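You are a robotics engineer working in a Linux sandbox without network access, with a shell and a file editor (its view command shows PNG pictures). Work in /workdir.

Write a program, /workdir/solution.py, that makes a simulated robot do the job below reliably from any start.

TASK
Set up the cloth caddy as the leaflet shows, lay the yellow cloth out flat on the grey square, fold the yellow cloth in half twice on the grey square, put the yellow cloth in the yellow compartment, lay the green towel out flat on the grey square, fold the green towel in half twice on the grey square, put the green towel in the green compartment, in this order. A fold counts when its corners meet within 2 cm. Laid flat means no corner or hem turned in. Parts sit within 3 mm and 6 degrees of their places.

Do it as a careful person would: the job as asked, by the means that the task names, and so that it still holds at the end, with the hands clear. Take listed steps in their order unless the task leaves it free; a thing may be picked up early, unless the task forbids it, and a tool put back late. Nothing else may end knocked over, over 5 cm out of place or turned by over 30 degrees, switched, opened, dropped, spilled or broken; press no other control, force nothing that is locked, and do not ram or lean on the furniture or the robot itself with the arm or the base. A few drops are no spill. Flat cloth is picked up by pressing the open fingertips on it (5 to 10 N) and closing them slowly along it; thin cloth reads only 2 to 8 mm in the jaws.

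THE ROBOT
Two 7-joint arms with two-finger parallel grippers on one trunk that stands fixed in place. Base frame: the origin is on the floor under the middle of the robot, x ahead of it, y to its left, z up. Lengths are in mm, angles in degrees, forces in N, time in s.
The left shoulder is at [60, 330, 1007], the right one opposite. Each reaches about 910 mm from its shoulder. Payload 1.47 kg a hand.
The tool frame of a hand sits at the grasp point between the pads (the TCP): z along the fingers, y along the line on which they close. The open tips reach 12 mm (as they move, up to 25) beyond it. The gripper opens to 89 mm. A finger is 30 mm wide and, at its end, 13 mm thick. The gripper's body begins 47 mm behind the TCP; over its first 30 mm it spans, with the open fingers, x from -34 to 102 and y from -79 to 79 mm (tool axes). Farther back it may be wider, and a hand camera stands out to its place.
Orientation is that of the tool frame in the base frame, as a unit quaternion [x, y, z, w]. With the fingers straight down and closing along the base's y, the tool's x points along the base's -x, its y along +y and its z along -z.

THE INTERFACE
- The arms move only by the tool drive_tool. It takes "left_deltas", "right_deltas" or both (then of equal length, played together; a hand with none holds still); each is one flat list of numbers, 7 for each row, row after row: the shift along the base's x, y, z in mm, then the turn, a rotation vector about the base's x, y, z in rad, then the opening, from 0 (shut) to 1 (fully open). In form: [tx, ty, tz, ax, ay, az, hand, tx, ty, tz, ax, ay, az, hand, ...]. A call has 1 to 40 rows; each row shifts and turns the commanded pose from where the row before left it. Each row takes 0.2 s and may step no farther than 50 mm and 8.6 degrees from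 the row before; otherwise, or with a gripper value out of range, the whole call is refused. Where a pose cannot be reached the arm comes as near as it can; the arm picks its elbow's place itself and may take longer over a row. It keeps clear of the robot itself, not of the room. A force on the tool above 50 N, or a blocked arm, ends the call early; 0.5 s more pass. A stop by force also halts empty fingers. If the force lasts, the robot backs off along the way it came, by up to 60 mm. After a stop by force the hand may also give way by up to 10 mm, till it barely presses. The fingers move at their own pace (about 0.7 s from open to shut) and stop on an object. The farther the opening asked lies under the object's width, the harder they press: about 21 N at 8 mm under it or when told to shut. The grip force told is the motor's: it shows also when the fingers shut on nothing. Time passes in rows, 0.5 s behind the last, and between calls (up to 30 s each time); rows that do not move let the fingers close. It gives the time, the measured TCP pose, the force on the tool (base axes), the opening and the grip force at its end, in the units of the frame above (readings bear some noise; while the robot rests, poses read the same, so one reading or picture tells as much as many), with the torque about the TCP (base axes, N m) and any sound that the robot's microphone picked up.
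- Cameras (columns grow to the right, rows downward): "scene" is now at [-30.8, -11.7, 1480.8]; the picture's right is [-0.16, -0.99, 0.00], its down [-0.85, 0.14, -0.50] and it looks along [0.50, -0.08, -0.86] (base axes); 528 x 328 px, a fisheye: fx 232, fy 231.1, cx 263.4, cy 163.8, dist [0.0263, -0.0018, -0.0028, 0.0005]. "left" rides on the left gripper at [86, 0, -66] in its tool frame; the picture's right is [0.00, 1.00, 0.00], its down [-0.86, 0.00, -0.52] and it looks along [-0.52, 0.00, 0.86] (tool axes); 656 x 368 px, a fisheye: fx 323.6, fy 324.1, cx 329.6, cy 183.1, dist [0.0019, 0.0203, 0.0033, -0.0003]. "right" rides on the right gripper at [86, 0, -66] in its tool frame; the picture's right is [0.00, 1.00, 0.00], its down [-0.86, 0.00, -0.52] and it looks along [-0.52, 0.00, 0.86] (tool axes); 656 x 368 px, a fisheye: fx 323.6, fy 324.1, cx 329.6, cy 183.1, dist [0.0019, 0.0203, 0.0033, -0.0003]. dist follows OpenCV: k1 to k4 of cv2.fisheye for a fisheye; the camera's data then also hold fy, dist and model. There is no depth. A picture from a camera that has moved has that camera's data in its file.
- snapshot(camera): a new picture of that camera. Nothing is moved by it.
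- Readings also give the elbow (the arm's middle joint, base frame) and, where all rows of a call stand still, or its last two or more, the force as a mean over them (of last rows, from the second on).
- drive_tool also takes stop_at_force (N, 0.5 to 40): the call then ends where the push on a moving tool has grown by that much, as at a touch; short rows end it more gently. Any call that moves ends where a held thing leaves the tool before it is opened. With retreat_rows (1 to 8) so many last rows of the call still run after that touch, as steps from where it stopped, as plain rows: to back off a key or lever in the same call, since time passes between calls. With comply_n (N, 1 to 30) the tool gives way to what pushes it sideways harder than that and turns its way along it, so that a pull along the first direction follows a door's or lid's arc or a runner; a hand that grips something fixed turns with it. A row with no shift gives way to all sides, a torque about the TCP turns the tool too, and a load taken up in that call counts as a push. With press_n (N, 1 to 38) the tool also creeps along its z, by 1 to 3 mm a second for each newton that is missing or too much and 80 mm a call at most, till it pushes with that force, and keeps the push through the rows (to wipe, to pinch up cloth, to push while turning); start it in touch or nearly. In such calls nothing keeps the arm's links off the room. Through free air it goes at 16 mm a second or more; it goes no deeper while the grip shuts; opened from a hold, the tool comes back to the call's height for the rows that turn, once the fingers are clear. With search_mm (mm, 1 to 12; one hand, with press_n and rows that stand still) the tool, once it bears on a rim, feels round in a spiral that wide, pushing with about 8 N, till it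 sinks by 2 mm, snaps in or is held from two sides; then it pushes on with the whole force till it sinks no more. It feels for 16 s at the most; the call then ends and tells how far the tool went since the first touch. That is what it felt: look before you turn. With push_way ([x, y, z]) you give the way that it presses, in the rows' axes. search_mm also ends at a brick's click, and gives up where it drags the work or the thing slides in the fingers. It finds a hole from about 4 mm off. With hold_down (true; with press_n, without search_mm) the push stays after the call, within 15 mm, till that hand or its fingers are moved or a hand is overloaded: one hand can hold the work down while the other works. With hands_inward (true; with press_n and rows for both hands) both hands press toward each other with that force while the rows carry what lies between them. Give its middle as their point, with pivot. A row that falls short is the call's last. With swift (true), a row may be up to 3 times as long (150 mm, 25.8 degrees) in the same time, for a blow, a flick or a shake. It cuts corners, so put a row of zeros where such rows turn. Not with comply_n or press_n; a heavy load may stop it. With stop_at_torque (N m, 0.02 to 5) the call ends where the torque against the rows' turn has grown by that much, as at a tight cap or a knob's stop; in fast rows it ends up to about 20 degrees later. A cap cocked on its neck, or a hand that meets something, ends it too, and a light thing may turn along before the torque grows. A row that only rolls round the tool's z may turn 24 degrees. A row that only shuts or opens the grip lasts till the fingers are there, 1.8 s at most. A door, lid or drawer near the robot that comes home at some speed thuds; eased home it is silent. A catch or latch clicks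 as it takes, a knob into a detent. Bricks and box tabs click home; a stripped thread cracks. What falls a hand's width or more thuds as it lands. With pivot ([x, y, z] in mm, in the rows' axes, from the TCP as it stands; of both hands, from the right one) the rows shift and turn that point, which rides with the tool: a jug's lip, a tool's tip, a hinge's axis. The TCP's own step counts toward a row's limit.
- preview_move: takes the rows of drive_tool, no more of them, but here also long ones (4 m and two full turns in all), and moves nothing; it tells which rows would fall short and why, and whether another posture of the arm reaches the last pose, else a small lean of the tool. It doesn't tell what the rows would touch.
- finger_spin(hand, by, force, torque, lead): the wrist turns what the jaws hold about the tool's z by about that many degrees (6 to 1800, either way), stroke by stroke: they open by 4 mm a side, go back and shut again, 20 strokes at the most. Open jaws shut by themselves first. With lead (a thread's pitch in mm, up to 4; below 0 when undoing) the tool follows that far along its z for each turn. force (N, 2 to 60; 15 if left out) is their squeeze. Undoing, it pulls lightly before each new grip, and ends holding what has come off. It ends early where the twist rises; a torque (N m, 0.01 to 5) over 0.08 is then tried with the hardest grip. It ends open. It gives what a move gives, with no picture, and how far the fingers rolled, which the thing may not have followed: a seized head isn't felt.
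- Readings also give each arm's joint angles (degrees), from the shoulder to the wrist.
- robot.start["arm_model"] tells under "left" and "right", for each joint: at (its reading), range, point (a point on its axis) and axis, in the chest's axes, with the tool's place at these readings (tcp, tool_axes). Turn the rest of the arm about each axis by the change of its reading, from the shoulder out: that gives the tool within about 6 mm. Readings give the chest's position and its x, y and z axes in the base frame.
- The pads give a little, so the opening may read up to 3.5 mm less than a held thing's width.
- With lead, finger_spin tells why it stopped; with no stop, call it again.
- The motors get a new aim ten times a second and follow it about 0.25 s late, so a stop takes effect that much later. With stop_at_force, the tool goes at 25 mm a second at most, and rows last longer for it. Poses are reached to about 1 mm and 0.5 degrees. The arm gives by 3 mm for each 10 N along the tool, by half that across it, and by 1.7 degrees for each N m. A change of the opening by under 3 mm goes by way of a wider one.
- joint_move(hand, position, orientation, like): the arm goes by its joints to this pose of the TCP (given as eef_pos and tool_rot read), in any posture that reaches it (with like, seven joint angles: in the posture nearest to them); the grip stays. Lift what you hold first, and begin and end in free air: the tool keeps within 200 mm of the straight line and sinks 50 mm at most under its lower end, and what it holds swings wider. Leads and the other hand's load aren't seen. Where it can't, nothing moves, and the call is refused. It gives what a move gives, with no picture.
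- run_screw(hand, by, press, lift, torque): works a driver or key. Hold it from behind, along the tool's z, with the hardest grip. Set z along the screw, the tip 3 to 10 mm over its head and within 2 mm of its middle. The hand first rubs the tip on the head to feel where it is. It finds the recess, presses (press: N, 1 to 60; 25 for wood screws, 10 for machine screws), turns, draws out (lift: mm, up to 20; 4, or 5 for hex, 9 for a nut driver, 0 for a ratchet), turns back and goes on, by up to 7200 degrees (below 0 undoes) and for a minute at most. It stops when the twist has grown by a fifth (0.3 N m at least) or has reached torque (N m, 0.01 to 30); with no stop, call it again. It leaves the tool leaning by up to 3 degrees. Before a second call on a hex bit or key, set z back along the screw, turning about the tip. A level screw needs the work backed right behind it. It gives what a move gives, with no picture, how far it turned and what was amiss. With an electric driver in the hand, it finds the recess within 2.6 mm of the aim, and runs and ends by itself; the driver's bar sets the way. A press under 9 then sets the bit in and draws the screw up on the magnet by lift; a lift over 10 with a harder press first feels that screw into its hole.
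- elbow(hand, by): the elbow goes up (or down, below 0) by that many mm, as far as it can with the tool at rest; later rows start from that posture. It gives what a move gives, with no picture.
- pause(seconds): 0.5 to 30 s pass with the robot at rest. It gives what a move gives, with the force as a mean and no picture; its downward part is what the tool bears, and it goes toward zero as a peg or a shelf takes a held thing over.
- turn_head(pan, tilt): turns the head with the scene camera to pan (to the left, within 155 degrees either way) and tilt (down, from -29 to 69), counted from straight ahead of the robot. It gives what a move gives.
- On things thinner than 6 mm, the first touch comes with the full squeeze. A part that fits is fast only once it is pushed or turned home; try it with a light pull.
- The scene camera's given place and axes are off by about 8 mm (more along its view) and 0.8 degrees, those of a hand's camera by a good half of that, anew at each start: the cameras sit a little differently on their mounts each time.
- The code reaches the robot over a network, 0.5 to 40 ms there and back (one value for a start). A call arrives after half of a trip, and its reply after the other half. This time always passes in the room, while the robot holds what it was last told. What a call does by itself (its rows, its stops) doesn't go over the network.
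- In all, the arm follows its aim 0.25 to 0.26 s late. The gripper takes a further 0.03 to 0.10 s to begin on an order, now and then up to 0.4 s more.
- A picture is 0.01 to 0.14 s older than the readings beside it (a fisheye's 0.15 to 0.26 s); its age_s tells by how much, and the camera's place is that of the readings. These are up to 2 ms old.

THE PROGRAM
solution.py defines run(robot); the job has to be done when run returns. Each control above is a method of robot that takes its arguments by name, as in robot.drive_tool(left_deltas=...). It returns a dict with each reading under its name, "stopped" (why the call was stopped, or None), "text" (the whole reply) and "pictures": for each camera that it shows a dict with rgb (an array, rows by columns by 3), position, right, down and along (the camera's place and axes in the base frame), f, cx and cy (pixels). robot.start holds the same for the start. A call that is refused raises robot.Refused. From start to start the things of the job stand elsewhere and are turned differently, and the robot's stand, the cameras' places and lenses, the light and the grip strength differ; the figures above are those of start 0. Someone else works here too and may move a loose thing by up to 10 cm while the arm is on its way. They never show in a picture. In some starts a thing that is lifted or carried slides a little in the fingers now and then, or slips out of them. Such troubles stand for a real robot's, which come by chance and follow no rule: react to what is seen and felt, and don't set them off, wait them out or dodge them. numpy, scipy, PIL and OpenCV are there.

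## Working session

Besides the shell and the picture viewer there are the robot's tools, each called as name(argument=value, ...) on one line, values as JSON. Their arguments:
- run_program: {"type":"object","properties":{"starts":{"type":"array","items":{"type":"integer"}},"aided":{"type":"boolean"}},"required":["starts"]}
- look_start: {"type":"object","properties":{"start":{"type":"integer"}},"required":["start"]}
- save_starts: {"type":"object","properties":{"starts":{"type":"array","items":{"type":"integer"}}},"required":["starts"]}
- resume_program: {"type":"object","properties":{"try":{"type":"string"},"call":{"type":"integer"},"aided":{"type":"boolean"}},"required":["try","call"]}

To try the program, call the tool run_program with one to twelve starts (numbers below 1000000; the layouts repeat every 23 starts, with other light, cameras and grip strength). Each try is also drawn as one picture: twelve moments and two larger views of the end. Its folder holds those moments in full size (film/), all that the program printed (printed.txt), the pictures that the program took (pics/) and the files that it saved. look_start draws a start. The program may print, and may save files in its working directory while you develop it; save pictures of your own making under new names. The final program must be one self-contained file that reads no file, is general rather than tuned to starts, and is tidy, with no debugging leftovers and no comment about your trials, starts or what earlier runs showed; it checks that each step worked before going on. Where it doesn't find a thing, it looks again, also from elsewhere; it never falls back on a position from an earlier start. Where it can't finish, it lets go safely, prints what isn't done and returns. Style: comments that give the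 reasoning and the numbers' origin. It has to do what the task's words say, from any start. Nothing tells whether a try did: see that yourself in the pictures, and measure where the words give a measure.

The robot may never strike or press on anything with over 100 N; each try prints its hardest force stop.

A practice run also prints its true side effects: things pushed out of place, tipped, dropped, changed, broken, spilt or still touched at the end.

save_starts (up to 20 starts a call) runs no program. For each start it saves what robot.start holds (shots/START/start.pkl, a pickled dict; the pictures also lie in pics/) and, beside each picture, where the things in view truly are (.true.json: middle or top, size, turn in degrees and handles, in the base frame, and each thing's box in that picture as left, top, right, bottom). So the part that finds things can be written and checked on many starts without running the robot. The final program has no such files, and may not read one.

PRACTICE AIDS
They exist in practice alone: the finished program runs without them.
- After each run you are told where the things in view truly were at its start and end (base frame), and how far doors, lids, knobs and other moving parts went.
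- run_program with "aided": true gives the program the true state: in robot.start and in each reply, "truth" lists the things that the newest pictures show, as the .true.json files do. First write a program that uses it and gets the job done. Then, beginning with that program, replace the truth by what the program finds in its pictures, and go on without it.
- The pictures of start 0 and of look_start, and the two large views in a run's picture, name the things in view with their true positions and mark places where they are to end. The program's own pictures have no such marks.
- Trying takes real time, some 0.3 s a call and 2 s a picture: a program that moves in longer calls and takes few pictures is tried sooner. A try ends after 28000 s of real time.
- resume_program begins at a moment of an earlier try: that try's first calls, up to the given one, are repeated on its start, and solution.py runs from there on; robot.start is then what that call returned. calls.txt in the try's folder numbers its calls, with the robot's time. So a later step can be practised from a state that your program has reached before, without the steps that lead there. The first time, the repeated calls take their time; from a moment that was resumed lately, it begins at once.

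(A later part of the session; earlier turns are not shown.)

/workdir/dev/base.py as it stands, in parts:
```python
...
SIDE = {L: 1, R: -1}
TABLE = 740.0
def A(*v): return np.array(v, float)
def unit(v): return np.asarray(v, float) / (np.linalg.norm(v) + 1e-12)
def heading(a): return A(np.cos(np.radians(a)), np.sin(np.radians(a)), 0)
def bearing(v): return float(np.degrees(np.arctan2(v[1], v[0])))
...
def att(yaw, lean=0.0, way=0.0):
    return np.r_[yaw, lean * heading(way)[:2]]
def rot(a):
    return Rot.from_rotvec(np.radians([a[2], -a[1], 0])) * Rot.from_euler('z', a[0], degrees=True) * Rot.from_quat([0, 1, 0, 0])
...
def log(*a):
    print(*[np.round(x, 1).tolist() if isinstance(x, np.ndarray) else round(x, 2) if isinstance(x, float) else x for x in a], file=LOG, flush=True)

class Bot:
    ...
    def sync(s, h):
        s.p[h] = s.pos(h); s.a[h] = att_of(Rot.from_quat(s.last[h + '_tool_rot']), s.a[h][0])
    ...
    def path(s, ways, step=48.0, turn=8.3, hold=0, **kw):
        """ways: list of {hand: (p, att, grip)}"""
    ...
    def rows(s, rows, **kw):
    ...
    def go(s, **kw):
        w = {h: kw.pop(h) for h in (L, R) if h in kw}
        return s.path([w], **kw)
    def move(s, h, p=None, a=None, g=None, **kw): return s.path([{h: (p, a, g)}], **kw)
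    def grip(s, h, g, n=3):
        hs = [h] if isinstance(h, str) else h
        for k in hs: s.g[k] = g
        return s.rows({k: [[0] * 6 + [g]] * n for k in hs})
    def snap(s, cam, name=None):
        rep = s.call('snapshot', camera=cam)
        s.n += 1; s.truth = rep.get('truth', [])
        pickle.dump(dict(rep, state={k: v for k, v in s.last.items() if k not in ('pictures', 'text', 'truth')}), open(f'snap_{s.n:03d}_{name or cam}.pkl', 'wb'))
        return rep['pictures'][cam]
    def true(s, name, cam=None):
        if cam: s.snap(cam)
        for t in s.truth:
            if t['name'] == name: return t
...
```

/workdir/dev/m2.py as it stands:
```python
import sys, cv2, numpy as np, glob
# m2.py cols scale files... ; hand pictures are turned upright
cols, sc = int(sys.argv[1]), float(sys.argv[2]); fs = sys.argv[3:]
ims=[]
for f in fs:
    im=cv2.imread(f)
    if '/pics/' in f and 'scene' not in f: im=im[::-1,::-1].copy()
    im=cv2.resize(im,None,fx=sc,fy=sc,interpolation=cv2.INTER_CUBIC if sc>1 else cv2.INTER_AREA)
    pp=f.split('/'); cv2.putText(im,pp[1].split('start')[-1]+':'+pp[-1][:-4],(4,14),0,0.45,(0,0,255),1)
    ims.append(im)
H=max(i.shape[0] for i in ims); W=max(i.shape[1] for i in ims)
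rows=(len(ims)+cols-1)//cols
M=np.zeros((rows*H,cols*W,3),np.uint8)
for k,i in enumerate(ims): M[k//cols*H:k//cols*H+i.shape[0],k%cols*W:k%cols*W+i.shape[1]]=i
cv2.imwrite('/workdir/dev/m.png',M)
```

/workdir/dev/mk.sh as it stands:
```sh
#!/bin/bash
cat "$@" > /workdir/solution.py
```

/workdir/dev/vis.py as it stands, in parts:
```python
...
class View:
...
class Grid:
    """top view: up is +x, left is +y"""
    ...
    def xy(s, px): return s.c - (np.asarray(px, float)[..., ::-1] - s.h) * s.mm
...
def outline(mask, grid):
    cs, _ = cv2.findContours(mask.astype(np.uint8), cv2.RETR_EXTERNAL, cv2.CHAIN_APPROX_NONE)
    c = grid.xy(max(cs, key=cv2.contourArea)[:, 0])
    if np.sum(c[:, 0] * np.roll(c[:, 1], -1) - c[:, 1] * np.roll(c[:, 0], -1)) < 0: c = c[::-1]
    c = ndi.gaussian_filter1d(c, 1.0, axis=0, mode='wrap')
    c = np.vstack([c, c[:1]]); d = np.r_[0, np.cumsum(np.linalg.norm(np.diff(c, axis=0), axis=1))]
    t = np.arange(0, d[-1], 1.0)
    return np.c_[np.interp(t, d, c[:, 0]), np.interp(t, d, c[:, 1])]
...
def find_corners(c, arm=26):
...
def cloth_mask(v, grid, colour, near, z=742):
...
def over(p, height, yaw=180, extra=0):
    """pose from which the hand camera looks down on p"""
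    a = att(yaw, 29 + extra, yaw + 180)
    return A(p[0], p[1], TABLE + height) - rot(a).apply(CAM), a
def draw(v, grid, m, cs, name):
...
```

run_program(starts=[0,1,2,3,4,5,6,7], aided=true)

```text
start 0: the program ran to its end; ended at 72 s after 35 calls; force stops 0; side effects: none; picture: runs/009_start0/film.png
truly, at the start (base frame, mm): divider middle [739.0, -521.0, 770.0], turned -7.0 degrees; yellow marker peg middle [590.0, -596.0, 761.0], turned 106.0 degrees; green marker peg middle [582.0, -530.0, 761.0], turned 14.0 degrees; yellow cloth middle [539.0, 218.0, 762.0]; grey square top [605.0, -5.0, 740.0], turned -90.0 degrees; yellow compartment top [526.0, -300.0, 744.0], turned -90.0 degrees; green towel middle [786.0, 354.0, 759.0]; green compartment top [714.0, -300.0, 744.0], turned -90.0 degrees; marker holder middle [525.0, -480.0, 749.0], turned -90.0 degrees
truly, at the end (base frame, mm): divider middle [739.0, -521.0, 770.0], turned -7.0 degrees; yellow marker peg middle [590.0, -596.0, 761.0], turned 106.0 degrees; green marker peg middle [582.0, -530.0, 761.0], turned 14.0 degrees; yellow cloth middle [552.0, 211.0, 751.0]; grey square top [605.0, -5.0, 740.0], turned -90.0 degrees; yellow compartment top [526.0, -300.0, 744.0], turned -90.0 degrees; green towel middle [786.0, 354.0, 759.0]; green compartment top [714.0, -300.0, 744.0], turned -90.0 degrees; marker holder middle [525.0, -480.0, 749.0], turned -90.0 degrees; cloth caddy middle [620.0, -313.0, 762.0], turned -90.0 degrees; slotted rest middle [739.0, -521.0, 748.0], turned -7.0 degrees

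start 1: the program ran to its end; ended at 48 s after 27 calls; force stops 0; side effects: none; picture: runs/009_start1/film.png
truly, at the start (base frame, mm): divider middle [724.0, -602.0, 770.0], turned -1.0 degrees; yellow marker peg middle [625.0, -657.0, 761.0], turned -112.0 degrees; green marker peg middle [431.0, -628.0, 761.0], turned -150.0 degrees; yellow cloth middle [537.0, 207.0, 757.0]; grey square top [605.0, -105.0, 740.0], turned -90.0 degrees; yellow compartment top [526.0, -400.0, 744.0], turned -90.0 degrees; green towel middle [773.0, 208.0, 758.0]; green compartment top [714.0, -400.0, 744.0], turned -90.0 degrees; marker holder middle [525.0, -580.0, 749.0], turned -90.0 degrees
truly, at the end (base frame, mm): divider middle [724.0, -602.0, 770.0], turned -1.0 degrees; yellow marker peg middle [625.0, -657.0, 761.0], turned -112.0 degrees; green marker peg middle [431.0, -628.0, 761.0], turned -150.0 degrees; yellow cloth middle [537.0, 207.0, 757.0]; grey square top [605.0, -105.0, 740.0], turned -90.0 degrees; yellow compartment top [526.0, -400.0, 744.0], turned -90.0 degrees; green towel middle [781.0, 208.0, 757.0]; green compartment top [714.0, -400.0, 744.0], turned -90.0 degrees; marker holder middle [525.0, -580.0, 749.0], turned -90.0 degrees; cloth caddy middle [620.0, -413.0, 762.0], turned -90.0 degrees; slotted rest middle [724.0, -602.0, 748.0], turned -1.0 degrees

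start 2: the program ran to its end; ended at 79 s after 39 calls; force stops 0; side effects: none; picture: runs/009_start2/film.png
truly, at the start (base frame, mm): divider middle [714.0, -561.0, 770.0], turned 34.0 degrees; yellow marker peg middle [417.0, -567.0, 761.0], turned -145.0 degrees; green marker peg middle [548.0, -619.0, 751.0], turned -39.0 degrees; yellow cloth middle [536.0, 214.0, 755.0]; grey square top [605.0, -55.0, 740.0], turned -90.0 degrees; yellow compartment top [526.0, -350.0, 744.0], turned -90.0 degrees; green towel middle [789.0, 264.0, 757.0]; green compartment top [714.0, -350.0, 744.0], turned -90.0 degrees; cloth caddy middle [620.0, -363.0, 762.0], turned -90.0 degrees
truly, at the end (base frame, mm): divider middle [714.0, -561.0, 770.0], turned 34.0 degrees; yellow marker peg middle [417.0, -567.0, 761.0], turned -145.0 degrees; green marker peg middle [548.0, -619.0, 751.0], turned -39.0 degrees; yellow cloth middle [545.0, 102.0, 755.0]; grey square top [605.0, -55.0, 740.0], turned -90.0 degrees; yellow compartment top [526.0, -350.0, 744.0], turned -90.0 degrees; green towel middle [789.0, 264.0, 757.0]; green compartment top [714.0, -350.0, 744.0], turned -90.0 degrees; marker holder middle [568.0, -562.0, 749.0], turned -123.0 degrees; cloth caddy middle [620.0, -363.0, 762.0], turned -90.0 degrees; slotted rest middle [714.0, -561.0, 748.0], turned 34.0 degrees

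start 3: the program ran to its end; ended at 47 s after 27 calls; force stops 0; side effects: none; picture: runs/009_start3/film.png
truly, at the start (base frame, mm): divider middle [739.0, -569.0, 770.0], turned -24.0 degrees; yellow marker peg middle [510.0, -583.0, 761.0], turned -26.0 degrees; green marker peg middle [438.0, -555.0, 761.0], turned 67.0 degrees; yellow cloth middle [514.0, 287.0, 757.0]; grey square top [605.0, -55.0, 740.0], turned -90.0 degrees; yellow compartment top [526.0, -350.0, 744.0], turned -90.0 degrees; green towel middle [769.0, 258.0, 758.0]; green compartment top [714.0, -350.0, 744.0], turned -90.0 degrees; marker holder middle [525.0, -530.0, 749.0], turned -90.0 degrees
truly, at the end (base frame, mm): divider middle [739.0, -569.0, 770.0], turned -24.0 degrees; yellow marker peg middle [510.0, -583.0, 761.0], turned -26.0 degrees; green marker peg middle [438.0, -555.0, 761.0], turned 67.0 degrees; yellow cloth middle [514.0, 287.0, 757.0]; grey square top [605.0, -55.0, 740.0], turned -90.0 degrees; yellow compartment top [526.0, -350.0, 744.0], turned -90.0 degrees; green towel middle [775.0, 260.0, 757.0]; green compartment top [714.0, -350.0, 744.0], turned -90.0 degrees; marker holder middle [525.0, -530.0, 749.0], turned -90.0 degrees; cloth caddy middle [620.0, -363.0, 762.0], turned -90.0 degrees; slotted rest middle [739.0, -569.0, 748.0], turned -24.0 degrees

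start 4: the program ran to its end; ended at 80 s after 39 calls; force stops 0; side effects: none; picture: runs/009_start4/film.png
truly, at the start (base frame, mm): divider middle [729.0, -552.0, 770.0], turned -1.0 degrees; yellow marker peg middle [555.0, -589.0, 761.0], turned -112.0 degrees; green marker peg middle [453.0, -551.0, 761.0], turned 149.0 degrees; yellow cloth middle [547.0, 284.0, 758.0]; grey square top [605.0, -55.0, 740.0], turned -90.0 degrees; yellow compartment top [526.0, -350.0, 744.0], turned -90.0 degrees; green towel middle [781.0, 273.0, 759.0]; green compartment top [714.0, -350.0, 744.0], turned -90.0 degrees; marker holder middle [525.0, -530.0, 749.0], turned -90.0 degrees
truly, at the end (base frame, mm): divider middle [729.0, -552.0, 770.0], turned -1.0 degrees; yellow marker peg middle [555.0, -589.0, 761.0], turned -112.0 degrees; green marker peg middle [453.0, -551.0, 761.0], turned 149.0 degrees; yellow cloth middle [543.0, 85.0, 751.0]; grey square top [605.0, -55.0, 740.0], turned -90.0 degrees; yellow compartment top [526.0, -350.0, 744.0], turned -90.0 degrees; green towel middle [781.0, 273.0, 759.0]; green compartment top [714.0, -350.0, 744.0], turned -90.0 degrees; marker holder middle [525.0, -530.0, 749.0], turned -90.0 degrees; cloth caddy middle [620.0, -363.0, 762.0], turned -90.0 degrees; slotted rest middle [729.0, -552.0, 748.0], turned -1.0 degrees

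start 5: the program ran to its end; ended at 81 s after 39 calls; force stops 0; side effects: none; picture: runs/009_start5/film.png
truly, at the start (base frame, mm): divider middle [776.0, -426.0, 770.0], turned -3.0 degrees; yellow marker peg middle [614.0, -488.0, 751.0], turned -170.0 degrees; green marker peg middle [729.0, -565.0, 761.0], turned 67.0 degrees; yellow cloth middle [552.0, 352.0, 759.0]; grey square top [605.0, 45.0, 740.0], turned -90.0 degrees; yellow compartment top [526.0, -250.0, 744.0], turned -90.0 degrees; green towel middle [785.0, 368.0, 760.0]; green compartment top [714.0, -250.0, 744.0], turned -90.0 degrees; marker holder middle [575.0, -426.0, 749.0], turned -75.0 degrees
truly, at the end (base frame, mm): divider middle [776.0, -426.0, 770.0], turned -3.0 degrees; yellow marker peg middle [614.0, -488.0, 751.0], turned -170.0 degrees; green marker peg middle [729.0, -565.0, 761.0], turned 67.0 degrees; yellow cloth middle [554.0, 350.0, 758.0]; grey square top [605.0, 45.0, 740.0], turned -90.0 degrees; yellow compartment top [526.0, -250.0, 744.0], turned -90.0 degrees; green towel middle [642.0, 109.0, 754.0]; green compartment top [714.0, -250.0, 744.0], turned -90.0 degrees; marker holder middle [575.0, -426.0, 749.0], turned -75.0 degrees; cloth caddy middle [620.0, -263.0, 762.0], turned -90.0 degrees; leaflet middle [930.0, -32.0, 873.0], turned -88.0 degrees

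start 6: the program ran to its end; ended at 79 s after 39 calls; force stops 0; side effects: none; picture: runs/009_start6/film.png
truly, at the start (base frame, mm): divider middle [684.0, -604.0, 770.0], turned 28.0 degrees; yellow marker peg middle [536.0, -552.0, 751.0], turned 172.0 degrees; green marker peg middle [498.0, -684.0, 761.0], turned 165.0 degrees; yellow cloth middle [538.0, 152.0, 756.0]; grey square top [605.0, -105.0, 740.0], turned -90.0 degrees; yellow compartment top [526.0, -400.0, 744.0], turned -90.0 degrees; green towel middle [792.0, 206.0, 758.0]; green compartment top [714.0, -400.0, 744.0], turned -90.0 degrees; marker holder middle [502.0, -590.0, 749.0], turned -103.0 degrees
truly, at the end (base frame, mm): divider middle [684.0, -604.0, 770.0], turned 28.0 degrees; yellow marker peg middle [536.0, -552.0, 751.0], turned 172.0 degrees; green marker peg middle [498.0, -684.0, 761.0], turned 165.0 degrees; yellow cloth middle [539.0, 3.0, 755.0]; grey square top [605.0, -105.0, 740.0], turned -90.0 degrees; yellow compartment top [526.0, -400.0, 744.0], turned -90.0 degrees; green towel middle [792.0, 206.0, 758.0]; green compartment top [714.0, -400.0, 744.0], turned -90.0 degrees; marker holder middle [502.0, -590.0, 749.0], turned -103.0 degrees; cloth caddy middle [620.0, -413.0, 762.0], turned -90.0 degrees; slotted rest middle [684.0, -604.0, 748.0], turned 28.0 degrees

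start 7: the program ran to its end; ended at 47 s after 27 calls; force stops 0; side effects: none; picture: runs/009_start7/film.png
truly, at the start (base frame, mm): divider middle [679.0, -523.0, 770.0], turned -1.0 degrees; yellow marker peg middle [655.0, -598.0, 761.0], turned -159.0 degrees; green marker peg middle [485.0, -611.0, 751.0], turned 4.0 degrees; yellow cloth middle [553.0, 172.0, 758.0]; grey square top [605.0, -55.0, 740.0], turned -90.0 degrees; yellow compartment top [526.0, -350.0, 744.0], turned -90.0 degrees; green towel middle [770.0, 283.0, 758.0]; green compartment top [714.0, -350.0, 744.0], turned -90.0 degrees; cloth caddy middle [620.0, -363.0, 762.0], turned -90.0 degrees; marker holder middle [480.0, -546.0, 749.0], turned -86.0 degrees
truly, at the end (base frame, mm): divider middle [679.0, -523.0, 770.0], turned -1.0 degrees; yellow marker peg middle [655.0, -598.0, 761.0], turned -159.0 degrees; green marker peg middle [485.0, -611.0, 751.0], turned 4.0 degrees; yellow cloth middle [553.0, 172.0, 758.0]; grey square top [605.0, -55.0, 740.0], turned -90.0 degrees; yellow compartment top [526.0, -350.0, 744.0], turned -90.0 degrees; green towel middle [774.0, 284.0, 757.0]; green compartment top [714.0, -350.0, 744.0], turned -90.0 degrees; marker holder middle [480.0, -546.0, 749.0], turned -86.0 degrees; cloth caddy middle [620.0, -363.0, 762.0], turned -90.0 degrees; slotted rest middle [679.0, -523.0, 748.0], turned -1.0 degrees
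```

```bash
cd /workdir; for s in 0 1 2 3 4 5 6 7; do echo == $s; cut -c1-140 runs/009_start$s/log.txt; done; python3 dev/m2.py 8 0.45 $(for s in 0 2 4 6 1 3 5 7; do ls runs/009_start$s/top*.png; done)
```

```text
== 0
trial 0 yellow tip [432.5, 201.7] cost 2.31 inset,w,lean,turn (30, 45, 0, 0) [209.3, 0.0, 0.0]
pinch [459.8, 215.2, 766.5] open 2.9 t 9.9 12.9
lifted 2.2 18.3
trial 1 yellow tip [463.0, 1.4] cost 2.09 inset,w,lean,turn (22, 30, 0, 0) [214.7, 0.0, 0.0]
pinch [483.8, 12.3, 766.0] open 0.4 t 31.6 38.9
lifted 0.0 0.1
SHORT left [496.8, 75.0, 1020.6] [180.0, 29.0, -0.0] [497.5, 75.1, 1014.4] 0.07 [23.0, -10.2, 11.6, 129.0, -22.9, 38.9, 50.0]
trial 2 yellow tip [624.0, 51.6] cost 2.78 inset,w,lean,turn (30, 45, 30, 0) [150.1, 26.0, -14.9]
pinch [588.5, 72.2, 770.4] open 6.4 t 46.8 55.0
lifted 3.5 21.1
SHORT left [540.0, 275.0, 845.0] [90.0, 0.0, -20.0] [540.1, 273.8, 838.5] 0.35 [-23.0, 14.6, 23.4, 124.5, 20.7, 43.9, -105.8]
== 1
trial 0 green tip [901.8, 229.8] cost 2.48 inset,w,lean,turn (30, 45, 35, 0) [188.7, 34.6, 5.3]
pinch [860.4, 222.5, 771.5] open 7.3 t 10.3 19.1
STOP stopped in row 3 (left hand): the held thing left the tool; the commanded pose is now the measured one
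lifted 0.0 12.5
trial 1 green tip [917.9, 234.5] cost 2.81 inset,w,lean,turn (22, 30, 0, 0) [189.2, 0.0, 0.0]
SHORT left [896.2, 231.0, 775.0] [189.2, 0.0, 0.0] [821.3, 220.9, 900.3] 13.92 [6.9, 70.4, 9.9, 21.6, -11.7, 75.1, 16.5]
SHORT left [896.2, 231.0, 757.0] [185.7, 13.5, -0.0] [821.6, 221.8, 898.4] 0.11 [6.8, 70.7, 9.9, 21.4, -11.8, 75.0, 16.4]
pinch [821.5, 221.9, 854.7] open 0.1 t 26.7 30.2
SHORT left [821.5, 221.9, 924.7] [185.7, 13.2, -0.0] [820.4, 221.5, 902.8] 0.2 [7.2, 71.6, 9.5, 18.9, -11.3, 76.6, 16.2]
lifted 0.1 21.0
trial 2 green tip [917.2, 234.9] cost 2.94 inset,w,lean,turn (30, 45, 30, 0) [188.9, 29.6, 4.6]
pinch [875.2, 227.7, 772.3] open 0.0 t 39.8 42.9
SHORT left [874.3, 226.9, 841.6] [188.9, 29.7, 4.8] [873.3, 226.3, 831.6] 0.11 [5.1, 67.3, 8.8, 45.6, -24.9, 40.4, 30.6]
lifted 0.0 17.3
== 2
trial 0 yellow tip [586.0, 131.1] cost 2.12 inset,w,lean,turn (22, 30, 0, 0) [226.2, 0.0, 0.0]
pinch [602.0, 147.9, 766.2] open 2.4 t 10.0 17.9
lifted 2.4 9.7
SHORT left [540.0, 225.0, 845.0] [90.0, 0.0, -20.0] [539.1, 225.3, 838.1] 0.34 [-19.1, 14.9, 25.6, 125.0, 21.0, 41.1, -100.3]
trial 1 yellow tip [591.1, -102.9] cost 2.25 inset,w,lean,turn (30, 45, 30, 0) [126.0, 17.6, -24.3]
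pinch [567.6, -70.4, 771.0] open 3.4 t 36.9 40.8
lifted 3.1 28.0
trial 2 yellow tip [448.0, 140.5] cost 2.64 inset,w,lean,turn (25, 45, 0, 90) [125.8, 0.0, -0.0]
pinch [470.6, 154.5, 768.1] open 6.9 t 58.7 66.0
lifted 4.0 28.1
== 3
trial 0 green tip [894.0, 276.0] cost 2.56 inset,w,lean,turn (22, 30, 35, 0) [184.5, 34.9, 2.7]
pinch [859.1, 272.8, 772.0] open 0.0 t 10.2 14.1
STOP stopped in row 3 (left hand): the held thing left the tool; the commanded pose is now the measured one
lifted 0.0 18.6
trial 1 green tip [909.2, 282.5] cost 3.13 inset,w,lean,turn (30, 45, 30, 0) [186.8, 29.8, 3.6]
pinch [870.5, 275.2, 772.0] open 5.2 t 22.1 31.2
STOP stopped in row 3 (left hand): the held thing left the tool; the commanded pose is now the measured one
lifted 0.0 19.1
trial 2 green tip [913.9, 293.9] cost 3.13 inset,w,lean,turn (25, 45, 0, 90) [101.8, 0.0, -0.0]
SHORT left [889.4, 288.8, 775.0] [101.8, 0.0, -0.0] [822.3, 279.1, 885.9] 27.27 [2.9, 70.6, 6.1, 22.8, -7.0, 75.2, -48.0]
SHORT left [889.4, 288.8, 757.0] [126.6, 11.5, 0.1] [823.0, 279.1, 883.8] 0.25 [3.1, 72.9, 6.2, 18.8, -7.1, 76.6, -48.1]
pinch [822.1, 278.8, 853.8] open 0.0 t 38.7 42.4
SHORT left [822.1, 278.8, 923.8] [126.6, 11.4, 0.3] [820.5, 279.4, 900.6] 0.43 [3.2, 71.2, 5.7, 19.4, -6.8, 77.8, -48.1]
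lifted 0.0 16.8
== 4
trial 0 yellow tip [663.1, 375.5] cost 2.24 inset,w,lean,turn (30, 45, 30, 0) [247.1, 11.7, 27.6]
pinch [646.0, 336.0, 770.2] open 2.1 t 10.6 14.3
lifted 2.1 24.8
SHORT left [540.0, 225.0, 845.0] [90.0, 0.0, -20.0] [539.9, 225.2, 839.0] 0.41 [-21.6, 15.2, 28.0, 124.9, 20.1, 41.2, -99.8]
trial 1 yellow tip [650.2, -34.2] cost 1.93 inset,w,lean,turn (25, 45, 0, 90) [76.6, -0.0, -0.0]
pinch [626.6, -28.4, 768.3] open 7.8 t 36.5 45.0
lifted 1.5 25.1
SHORT left [496.8, 25.0, 1020.6] [180.0, 29.0, -0.0] [495.8, 26.7, 1014.9] 0.47 [-89.9, 6.3, 132.1, 121.6, -34.2, 45.2, 62.7]
trial 2 yellow tip [510.7, -100.9] cost 1.58 inset,w,lean,turn (30, 45, 0, 0) [81.9, -0.0, -0.0]
pinch [518.3, -73.7, 766.1] open 2.5 t 62.8 65.5
lifted 2.5 24.9
== 5
trial 0 green tip [897.8, 368.8] cost 1.85 inset,w,lean,turn (30, 45, 35, 0) [180.1, 35.0, 0.1]
pinch [854.6, 370.0, 771.9] open 3.4 t 10.5 14.4
SHORT left [853.9, 370.0, 842.1] [180.0, 35.2, 0.1] [853.0, 370.8, 835.7] 0.11 [2.6, 54.8, -7.7, 71.5, 18.8, 19.5, -15.6]
lifted 3.4 27.4
trial 1 green tip [500.4, 55.7] cost 2.08 inset,w,lean,turn (25, 45, 0, 90) [92.9, 0.0, -0.0]
pinch [526.4, 55.1, 770.8] open 7.5 t 35.1 43.4
lifted 7.3 6.7
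trial 2 green tip [624.2, 282.0] cost 2.73 inset,w,lean,turn (30, 45, 0, 0) [87.4, -0.0, -0.0]
pinch [626.1, 251.4, 771.3] open 7.0 t 62.6 66.2
lifted 6.3 23.6
== 6
trial 0 yellow tip [433.3, 147.9] cost 2.19 inset,w,lean,turn (25, 45, 0, 90) [120.3, 0.0, -0.0]
pinch [457.3, 162.3, 769.2] open 7.8 t 10.2 18.6
lifted 3.0 28.3
trial 1 yellow tip [595.6, -126.9] cost 2.37 inset,w,lean,turn (30, 45, 0, 0) [104.6, 0.0, -0.0]
pinch [589.9, -100.2, 766.3] open 2.1 t 37.2 40.1
lifted 2.1 23.5
SHORT left [540.0, 175.0, 845.0] [90.0, 0.0, -20.0] [538.1, 177.8, 838.1] 0.38 [-24.1, 17.6, 36.7, 124.7, 15.4, 37.9, -90.9]
trial 2 yellow tip [463.5, -38.7] cost 2.19 inset,w,lean,turn (22, 30, 0, 0) [166.7, 0.0, -0.0]
pinch [489.7, -43.9, 769.7] open 3.0 t 57.1 64.5
lifted 3.0 5.3
SHORT left [520.0, -185.0, 1130.0] [90.0, 0.0, -30.0] [519.0, -185.8, 1123.3] 0.15 [7.9, 41.7, 62.5, 60.6, -20.4, 70.2, -33.3]
== 7
trial 0 green tip [903.6, 307.7] cost 2.69 inset,w,lean,turn (25, 45, 35, 0) [194.5, 33.9, 8.8]
pinch [867.0, 299.0, 771.8] open 0.0 t 10.9 14.8
SHORT left [865.7, 299.3, 841.9] [194.3, 34.0, 8.6] [865.4, 299.5, 833.6] 0.43 [14.1, 59.8, -17.1, 63.9, 2.0, 24.9, 22.7]
lifted 0.0 18.3
trial 1 green tip [915.4, 313.9] cost 3.19 inset,w,lean,turn (30, 45, 0, 0) [196.3, 0.0, 0.0]
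SHORT left [886.6, 305.4, 775.0] [196.3, 0.0, 0.0] [823.5, 297.0, 893.9] 13.38 [5.1, 66.4, -9.3, 29.6, 8.5, 72.1, 11.4]
SHORT left [886.6, 305.4, 757.0] [190.8, 12.2, 0.0] [825.4, 297.5, 884.5] 0.23 [4.1, 72.6, -9.0, 19.7, 8.4, 75.9, 12.0]
pinch [825.0, 297.1, 870.7] open 0.2 t 23.0 25.6
SHORT left [825.0, 297.1, 940.7] [191.0, 12.1, -0.2] [823.6, 298.0, 894.2] 0.0 [3.8, 72.5, -8.8, 18.1, 8.5, 77.5, 11.9]
lifted 0.2 21.6
trial 2 green tip [714.6, 155.9] cost 3.12 inset,w,lean,turn (22, 30, 0, 0) [226.3, 0.0, 0.0]
pinch [732.6, 170.9, 768.2] open 2.7 t 33.7 42.2
STOP stopped in row 3 (left hand): the held thing left the tool; the commanded pose is now the measured one
lifted 0.1 23.0
```

View /workdir/dev/m.png

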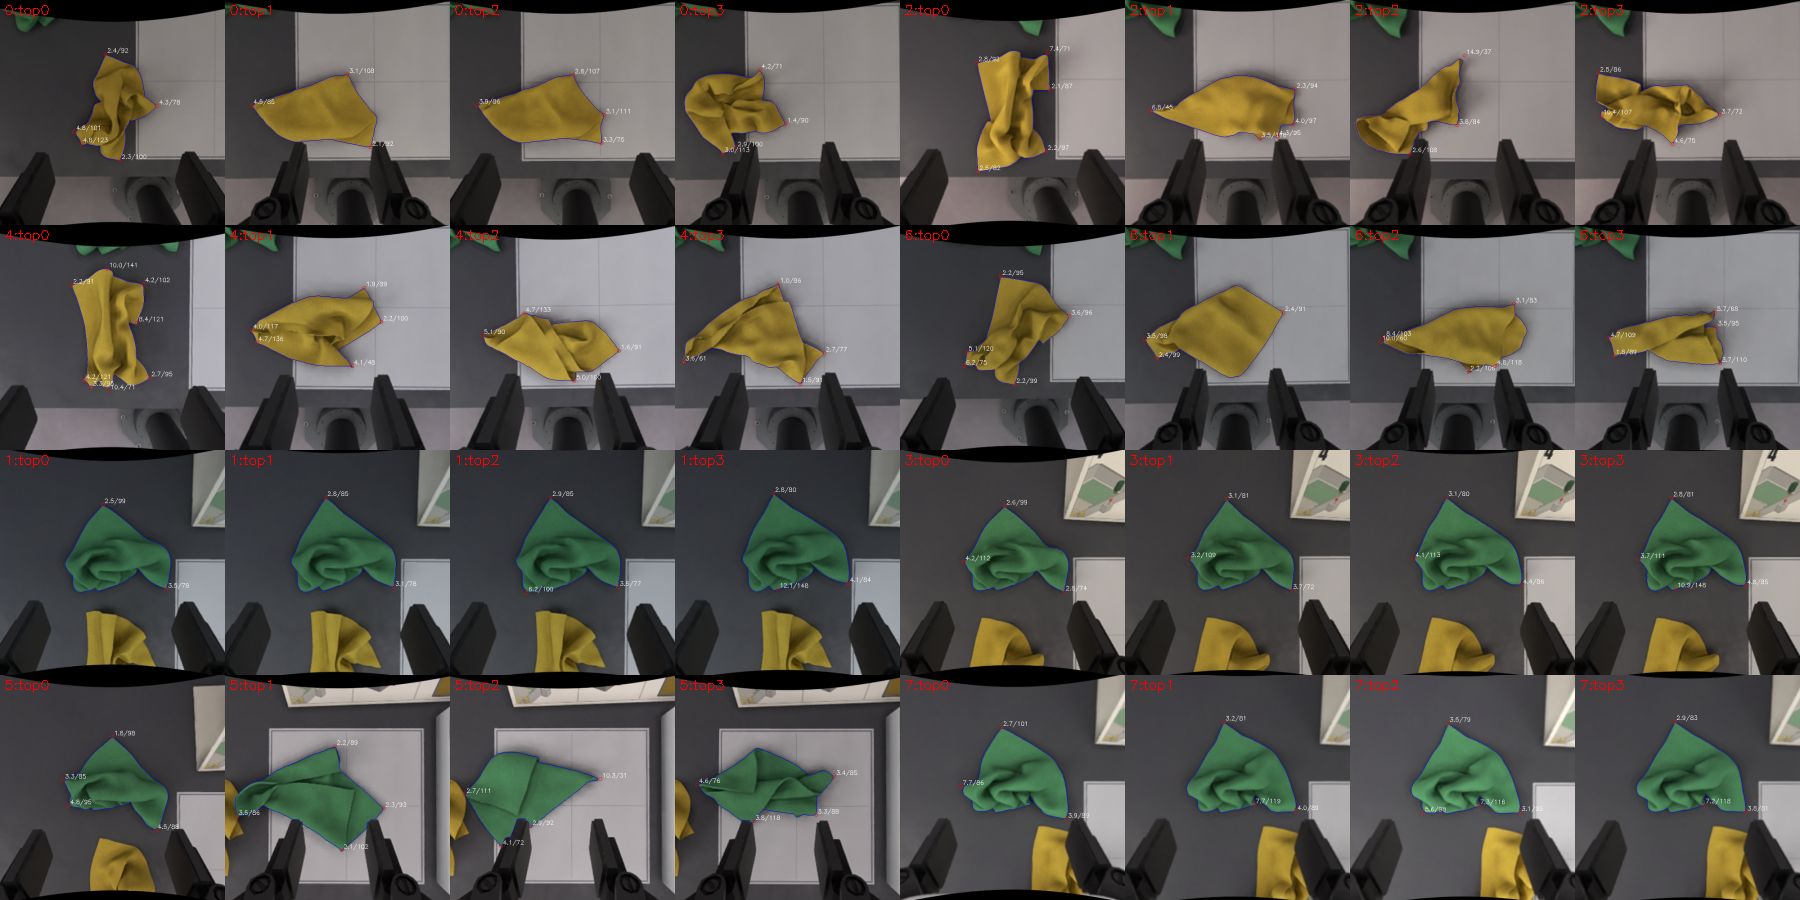

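```bash
cd /workdir; cat > dev/cl.py <<'E'

OTHER = {L: R, R: L}
def azim(h, p): return bearing(np.asarray(p)[:2] - A(60, 330 * SIDE[h]))
def radius(h, p): return float(np.linalg.norm(np.asarray(p)[:2] - A(60, 330 * SIDE[h])))
def wrap(a): return (a + 180) % 360 - 180
def in_range(h, p, yaw):
    mid = 180 + azim(h, p)
    return mid + wrap(yaw - mid)
def yaw_ok(h, p, yaw, lim=160): return abs(wrap(yaw - 180 - azim(h, p))) < lim
def tip_pose(p, a, z): return A(p[0], p[1], z) - rot(a).apply(A(0, 0, 25))
def reach_lean(h, p, yaw):
    return att(yaw, np.clip((radius(h, p) - 700) * 0.3, 0, 40), azim(h, p))
PARK = {L: (A(430, 400, 1000), att(190)), R: (A(430, -400, 1000), att(170))}
PINCH = {'yellow': (30, 45), 'green': (36, 54)}
def pinch(b, spots, w, f=7):
    """spots: {hand: (xy, att)}"""
    lift = {h: 15 * np.sin(np.radians(np.linalg.norm(a[1:]))) for h, (p, a) in spots.items()}
    b.path([{h: (tip_pose(p, a, TABLE + 80), a, w / 89) for h, (p, a) in spots.items()}, {h: (tip_pose(p, a, TABLE + lift[h] + 9),) for h, (p, a) in spots.items()}])
    for h, (p, a) in spots.items():
        b.move(h, tip_pose(p, a, TABLE + lift[h] - 8), stop_at_force=3)
        t0 = b.last['time']
        r = b.rows({h: [[0]*6+[g] for g in list(np.linspace(w - 6, 12, 6) / 89) + [0]]}, press_n=f, push_way=[0, 0, -1]); b.g[h] = 0
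        log('  pinch', h, r[h+'_eef_pos'], a, 'open', r[h+'_opening'], 't', t0, r['time'])
    b.path([{h: (b.p[h] + A(0, 0, 35),) for h in spots}], step=18)
    log('  lifted', [b.last[h + '_opening'] for h in spots])
    return all(holds(b, h) for h in spots)
def holds(b, h): return b.last[h + '_opening'] > 1.0
def corner_spot(h, q, col):
    p = q['tip'] + PINCH[col][0] * q['inward']; yaw = bearing(q['inward']); flip = 0 if yaw_ok(h, p, yaw, 150) else 180
    return p, reach_lean(h, p, in_range(h, p, yaw + flip)), flip
class Job:
    def __init__(s, b, sq):
        s.b = b; s.sq = sq; s.k = 0; s.flip = {}
    def look(s, h, col, c, height=400, tag=''):
        b = s.b
        far = max(0, radius(h, c) - 640)
        p, a = over(c[:2] - far * heading(azim(h, c))[:2], height, extra=np.degrees(np.arctan2(far, height)))
        b.move(h, p, a, 1.0, hold=1)
        v = View(b.snap(h, 'top')); G = Grid(c, 260); m = cloth_mask(v, G, col, c); o = outline(m, G); cs = find_corners(o)
        s.k += 1; draw(v, G, m, cs, f'top{s.k:02d}{tag}.png')
        cen = G.xy(np.argwhere(m).mean(0)[::-1])
        log('look', s.k, tag, 'call', b.calls, 't', b.last['time'], 'area', int(m.sum()), 'centre', cen, 'rect', np.array(cv2.minAreaRect(o.astype(np.float32))[1]))
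        return dict(mask=m, outline=o, corners=cs, centre=cen, area=m.sum())
    def release(s, hands, away=None):
        b = s.b
        b.grip(hands, 0.45, 1)
        b.path([{h: (b.p[h] + A(0, 0, 70),) for h in hands}])
    def trail(s, h, yaw):
        b = s.b; k = SIDE[h]; x = 540; y0 = s.sq[1] + 65
        P = lambda y, z: A(x, y0 + k * y, TABLE + z)
        first = A(*(b.p[h][:2] * 0.6 + P(-190, 0)[:2] * 0.4), TABLE + 330)
        b.path([{h: (first, att(yaw, 20, azim(h, first))), OTHER[h]: PARK[OTHER[h]]}, {h: (P(-190, 385), att(yaw, 40, -k * 70))}], hold=2)
        if not holds(b, h): return False
        b.path([{h: (P(-40, 215), att(yaw, 30, -k * 80))}, {h: (P(110, 80),)}, {h: (P(195, 50), att(yaw, 30, -k * 90))}], step=40)
        return holds(b, h)
    def spread(s, col, way, width):
        """way: +1 the hands end on the far side"""
        b = s.b; sq = s.sq
        def both(x, z, w, lean):
            out = {}
            for h in (L, R):
                k = SIDE[h]; p = A(x, sq[1] + k * w / 2, TABLE + z)
                yaw = bearing(A(-way, -k)) + s.flip[h]
                out[h] = (p, att(in_range(h, p, yaw)) + att(0, lean, 0) + att(0, 15, -90 * k))
            return out
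        x0 = sq[0] - way * 165
        b.path([{h: (b.p[h] + A(0, 0, 120),) for h in (L, R)}, both(560, 330, width - 10, 10)])
        for h in (L, R): b.sync(h)
        b.path([both(560, 330, width + 100, 10)], stop_at_force=2)
        w = b.p[L][1] - b.p[R][1]; log('  stretched', float(width), float(w), b.last['left_ft_force'], b.last['right_ft_force'], b.last['left_opening'], b.last['right_opening'])
        w -= 6
        b.snap('scene', 'hang')
        b.path([both(x0, 320, w, 10 if way > 0 else 35)], hold=2)
        b.path([both(x0 + way * 130, 150, w, 15), both(x0 + way * 230, 60, w, 15), both(x0 + way * 275, 34, w, 15 if way > 0 else 0)], step=30)
        b.snap('scene', 'laid')
        s.release([L, R])
    def flatten(s, col, c):
        b = s.b
        for attempt in range(3):
            st = s.look(L, col, c); c = st['centre']
            good = [q for q in st['corners'] if q['cost'] < 3.3 and radius(L, q['tip'] + 30 * q['inward']) < 730]
            if good:
                q = good[0]; p, a, s.flip[L] = corner_spot(L, q, col)
                ok = pinch(b, {L: (p, a)}, PINCH[col][1])
            else:
                o = st['outline']; inner = [p for p in o[::5] if radius(L, p) < 720]
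                p = max(inner, key=lambda p: np.linalg.norm(p - c)); d = unit(c - p); p = p + 35 * d
                q = None; ok = pinch(b, {L: (p, reach_lean(L, p, 180 + wrap(2 * (bearing(d) - 180)) / 2))}, 60)
            if not ok: continue
            for yaw in (150, 240, 90):
                if not s.trail(L, yaw): break
                c = A(540, s.sq[1] + 100)
                if q is None: s.release([L]); break
                st = s.look(R, col, c, 360, 'trail')
                hold = b.p[L] + rot(b.a[L]).apply(A(0, 0, 20)); cand = []
                for e in st['corners']:
                    d = hold[:2] - e['tip']; dist = np.linalg.norm(d)
                    off = np.degrees(np.arccos(max(unit(d) @ e['d1'], unit(d) @ e['d2'])))
                    log('   corner', e['tip'], 'cost', float(e['cost']), 'dist', float(dist), 'off', float(off))
                    if e['cost'] < 3.6 and 140 < dist < 290 and off < 25: cand.append((e['cost'] + off / 15, dist, e))
                if not cand: continue
                _, dist, e = min(cand, key=lambda t: t[0])
                p, a, s.flip[R] = corner_spot(R, e, col)
                if not pinch(b, {R: (p, a)}, PINCH[col][1]): continue
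                s.spread(col, 1, dist - 20)
                b.go(left=PARK[L])
                return s.look(R, col, s.sq, 450, 'flat')
            if b.g[L] == 0: s.release([L])
            b.go(right=PARK[R])
E
cat > dev/e6.py <<'E'

def run(robot):
    b = Bot(robot); b.truth = robot.start['truth']
    k = [442, 531, 383, 457, 453, 440, 384, 438].index(int(robot.start['left_eef_pos'][0]))
    col = 'yellow' if k % 2 == 0 else 'green'; name = 'yellow cloth' if k % 2 == 0 else 'green towel'
    c = np.array(b.true(name)['centre']); sq = np.array(b.true('grey square')['top'])
    b.go(left=(A(500, 250, 1050), att(180)), right=PARK[R])
    Job(b, sq).flatten(col, c)
E
dev/mk.sh dev/base.py dev/vis.py dev/cl.py dev/e6.py; python3 -m py_compile solution.py
```

```text
(no output)
```

run_program(starts=[0,1,2,3,4,5,6,7], aided=true)

```text
start 0: the program ran to its end; ended at 59 s after 26 calls; force stops 0; side effects: none; picture: runs/010_start0/film.png
truly, at the start (base frame, mm): divider middle [739.0, -521.0, 770.0], turned -7.0 degrees; yellow marker peg middle [590.0, -596.0, 761.0], turned 106.0 degrees; green marker peg middle [582.0, -530.0, 761.0], turned 14.0 degrees; yellow cloth middle [539.0, 218.0, 762.0]; grey square top [605.0, -5.0, 740.0], turned -90.0 degrees; yellow compartment top [526.0, -300.0, 744.0], turned -90.0 degrees; green towel middle [786.0, 354.0, 759.0]; green compartment top [714.0, -300.0, 744.0], turned -90.0 degrees; marker holder middle [525.0, -480.0, 749.0], turned -90.0 degrees
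truly, at the end (base frame, mm): divider middle [739.0, -521.0, 770.0], turned -7.0 degrees; yellow marker peg middle [590.0, -596.0, 761.0], turned 106.0 degrees; green marker peg middle [582.0, -530.0, 761.0], turned 14.0 degrees; yellow cloth middle [625.0, 20.0, 745.0]; grey square top [605.0, -5.0, 740.0], turned -90.0 degrees; yellow compartment top [526.0, -300.0, 744.0], turned -90.0 degrees; green towel middle [786.0, 354.0, 759.0]; green compartment top [714.0, -300.0, 744.0], turned -90.0 degrees

start 1: the program ran to its end; ended at 87 s after 34 calls; force stops 0; side effects: none; picture: runs/010_start1/film.png
truly, at the start (base frame, mm): divider middle [724.0, -602.0, 770.0], turned -1.0 degrees; yellow marker peg middle [625.0, -657.0, 761.0], turned -112.0 degrees; green marker peg middle [431.0, -628.0, 761.0], turned -150.0 degrees; yellow cloth middle [537.0, 207.0, 757.0]; grey square top [605.0, -105.0, 740.0], turned -90.0 degrees; yellow compartment top [526.0, -400.0, 744.0], turned -90.0 degrees; green towel middle [773.0, 208.0, 758.0]; green compartment top [714.0, -400.0, 744.0], turned -90.0 degrees; marker holder middle [525.0, -580.0, 749.0], turned -90.0 degrees
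truly, at the end (base frame, mm): divider middle [724.0, -602.0, 770.0], turned -1.0 degrees; yellow marker peg middle [625.0, -657.0, 761.0], turned -112.0 degrees; green marker peg middle [431.0, -628.0, 761.0], turned -150.0 degrees; yellow cloth middle [537.0, 211.0, 756.0]; grey square top [605.0, -105.0, 740.0], turned -90.0 degrees; yellow compartment top [526.0, -400.0, 744.0], turned -90.0 degrees; green towel middle [701.0, -119.0, 755.0]; green compartment top [714.0, -400.0, 744.0], turned -90.0 degrees

start 2: the program ran to its end; ended at 80 s after 32 calls; force stops 0; side effects: none; picture: runs/010_start2/film.png
truly, at the start (base frame, mm): divider middle [714.0, -561.0, 770.0], turned 34.0 degrees; yellow marker peg middle [417.0, -567.0, 761.0], turned -145.0 degrees; green marker peg middle [548.0, -619.0, 751.0], turned -39.0 degrees; yellow cloth middle [536.0, 214.0, 755.0]; grey square top [605.0, -55.0, 740.0], turned -90.0 degrees; yellow compartment top [526.0, -350.0, 744.0], turned -90.0 degrees; green towel middle [789.0, 264.0, 757.0]; green compartment top [714.0, -350.0, 744.0], turned -90.0 degrees; cloth caddy middle [620.0, -363.0, 762.0], turned -90.0 degrees
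truly, at the end (base frame, mm): divider middle [714.0, -561.0, 770.0], turned 34.0 degrees; yellow marker peg middle [417.0, -567.0, 761.0], turned -145.0 degrees; green marker peg middle [548.0, -619.0, 751.0], turned -39.0 degrees; yellow cloth middle [661.0, -73.0, 744.0]; grey square top [605.0, -55.0, 740.0], turned -90.0 degrees; yellow compartment top [526.0, -350.0, 744.0], turned -90.0 degrees; green towel middle [789.0, 264.0, 757.0]; green compartment top [714.0, -350.0, 744.0], turned -90.0 degrees

start 3: the program ran to its end; ended at 54 s after 26 calls; force stops 0; side effects: none; picture: runs/010_start3/film.png
truly, at the start (base frame, mm): divider middle [739.0, -569.0, 770.0], turned -24.0 degrees; yellow marker peg middle [510.0, -583.0, 761.0], turned -26.0 degrees; green marker peg middle [438.0, -555.0, 761.0], turned 67.0 degrees; yellow cloth middle [514.0, 287.0, 757.0]; grey square top [605.0, -55.0, 740.0], turned -90.0 degrees; yellow compartment top [526.0, -350.0, 744.0], turned -90.0 degrees; green towel middle [769.0, 258.0, 758.0]; green compartment top [714.0, -350.0, 744.0], turned -90.0 degrees; marker holder middle [525.0, -530.0, 749.0], turned -90.0 degrees
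truly, at the end (base frame, mm): divider middle [739.0, -569.0, 770.0], turned -24.0 degrees; yellow marker peg middle [510.0, -583.0, 761.0], turned -26.0 degrees; green marker peg middle [438.0, -555.0, 761.0], turned 67.0 degrees; yellow cloth middle [513.0, 289.0, 756.0]; grey square top [605.0, -55.0, 740.0], turned -90.0 degrees; yellow compartment top [526.0, -350.0, 744.0], turned -90.0 degrees; green towel middle [665.0, -98.0, 751.0]; green compartment top [714.0, -350.0, 744.0], turned -90.0 degrees

start 4: the program ran to its end; ended at 65 s after 26 calls; force stops 0; side effects: none; picture: runs/010_start4/film.png
truly, at the start (base frame, mm): divider middle [729.0, -552.0, 770.0], turned -1.0 degrees; yellow marker peg middle [555.0, -589.0, 761.0], turned -112.0 degrees; green marker peg middle [453.0, -551.0, 761.0], turned 149.0 degrees; yellow cloth middle [547.0, 284.0, 758.0]; grey square top [605.0, -55.0, 740.0], turned -90.0 degrees; yellow compartment top [526.0, -350.0, 744.0], turned -90.0 degrees; green towel middle [781.0, 273.0, 759.0]; green compartment top [714.0, -350.0, 744.0], turned -90.0 degrees; marker holder middle [525.0, -530.0, 749.0], turned -90.0 degrees
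truly, at the end (base frame, mm): divider middle [729.0, -552.0, 770.0], turned -1.0 degrees; yellow marker peg middle [555.0, -589.0, 761.0], turned -112.0 degrees; green marker peg middle [453.0, -551.0, 761.0], turned 149.0 degrees; yellow cloth middle [659.0, -67.0, 749.0]; grey square top [605.0, -55.0, 740.0], turned -90.0 degrees; yellow compartment top [526.0, -350.0, 744.0], turned -90.0 degrees; green towel middle [781.0, 273.0, 759.0]; green compartment top [714.0, -350.0, 744.0], turned -90.0 degrees

start 5: the program ran to its end; ended at 75 s after 37 calls; force stops 0; side effects: none; picture: runs/010_start5/film.png
truly, at the start (base frame, mm): divider middle [776.0, -426.0, 770.0], turned -3.0 degrees; yellow marker peg middle [614.0, -488.0, 751.0], turned -170.0 degrees; green marker peg middle [729.0, -565.0, 761.0], turned 67.0 degrees; yellow cloth middle [552.0, 352.0, 759.0]; grey square top [605.0, 45.0, 740.0], turned -90.0 degrees; yellow compartment top [526.0, -250.0, 744.0], turned -90.0 degrees; green towel middle [785.0, 368.0, 760.0]; green compartment top [714.0, -250.0, 744.0], turned -90.0 degrees; marker holder middle [575.0, -426.0, 749.0], turned -75.0 degrees
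truly, at the end (base frame, mm): divider middle [776.0, -426.0, 770.0], turned -3.0 degrees; yellow marker peg middle [614.0, -488.0, 751.0], turned -170.0 degrees; green marker peg middle [729.0, -565.0, 761.0], turned 67.0 degrees; yellow cloth middle [558.0, 360.0, 758.0]; grey square top [605.0, 45.0, 740.0], turned -90.0 degrees; yellow compartment top [526.0, -250.0, 744.0], turned -90.0 degrees; green towel middle [612.0, 44.0, 745.0]; green compartment top [714.0, -250.0, 744.0], turned -90.0 degrees

start 6: the program ran to its end; ended at 104 s after 38 calls; force stops 0; side effects: none; picture: runs/010_start6/film.png
truly, at the start (base frame, mm): divider middle [684.0, -604.0, 770.0], turned 28.0 degrees; yellow marker peg middle [536.0, -552.0, 751.0], turned 172.0 degrees; green marker peg middle [498.0, -684.0, 761.0], turned 165.0 degrees; yellow cloth middle [538.0, 152.0, 756.0]; grey square top [605.0, -105.0, 740.0], turned -90.0 degrees; yellow compartment top [526.0, -400.0, 744.0], turned -90.0 degrees; green towel middle [792.0, 206.0, 758.0]; green compartment top [714.0, -400.0, 744.0], turned -90.0 degrees; marker holder middle [502.0, -590.0, 749.0], turned -103.0 degrees
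truly, at the end (base frame, mm): divider middle [684.0, -604.0, 770.0], turned 28.0 degrees; yellow marker peg middle [536.0, -552.0, 751.0], turned 172.0 degrees; green marker peg middle [498.0, -684.0, 761.0], turned 165.0 degrees; yellow cloth middle [559.0, -182.0, 754.0]; grey square top [605.0, -105.0, 740.0], turned -90.0 degrees; yellow compartment top [526.0, -400.0, 744.0], turned -90.0 degrees; green towel middle [792.0, 206.0, 758.0]; green compartment top [714.0, -400.0, 744.0], turned -90.0 degrees

start 7: the program ran to its end; ended at 71 s after 37 calls; force stops 0; side effects: none; picture: runs/010_start7/film.png
truly, at the start (base frame, mm): divider middle [679.0, -523.0, 770.0], turned -1.0 degrees; yellow marker peg middle [655.0, -598.0, 761.0], turned -159.0 degrees; green marker peg middle [485.0, -611.0, 751.0], turned 4.0 degrees; yellow cloth middle [553.0, 172.0, 758.0]; grey square top [605.0, -55.0, 740.0], turned -90.0 degrees; yellow compartment top [526.0, -350.0, 744.0], turned -90.0 degrees; green towel middle [770.0, 283.0, 758.0]; green compartment top [714.0, -350.0, 744.0], turned -90.0 degrees; cloth caddy middle [620.0, -363.0, 762.0], turned -90.0 degrees; marker holder middle [480.0, -546.0, 749.0], turned -86.0 degrees
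truly, at the end (base frame, mm): divider middle [679.0, -523.0, 770.0], turned -1.0 degrees; yellow marker peg middle [655.0, -598.0, 761.0], turned -159.0 degrees; green marker peg middle [485.0, -611.0, 751.0], turned 4.0 degrees; yellow cloth middle [559.0, 211.0, 754.0]; grey square top [605.0, -55.0, 740.0], turned -90.0 degrees; yellow compartment top [526.0, -350.0, 744.0], turned -90.0 degrees; green towel middle [668.0, -60.0, 753.0]; green compartment top [714.0, -350.0, 744.0], turned -90.0 degrees
```

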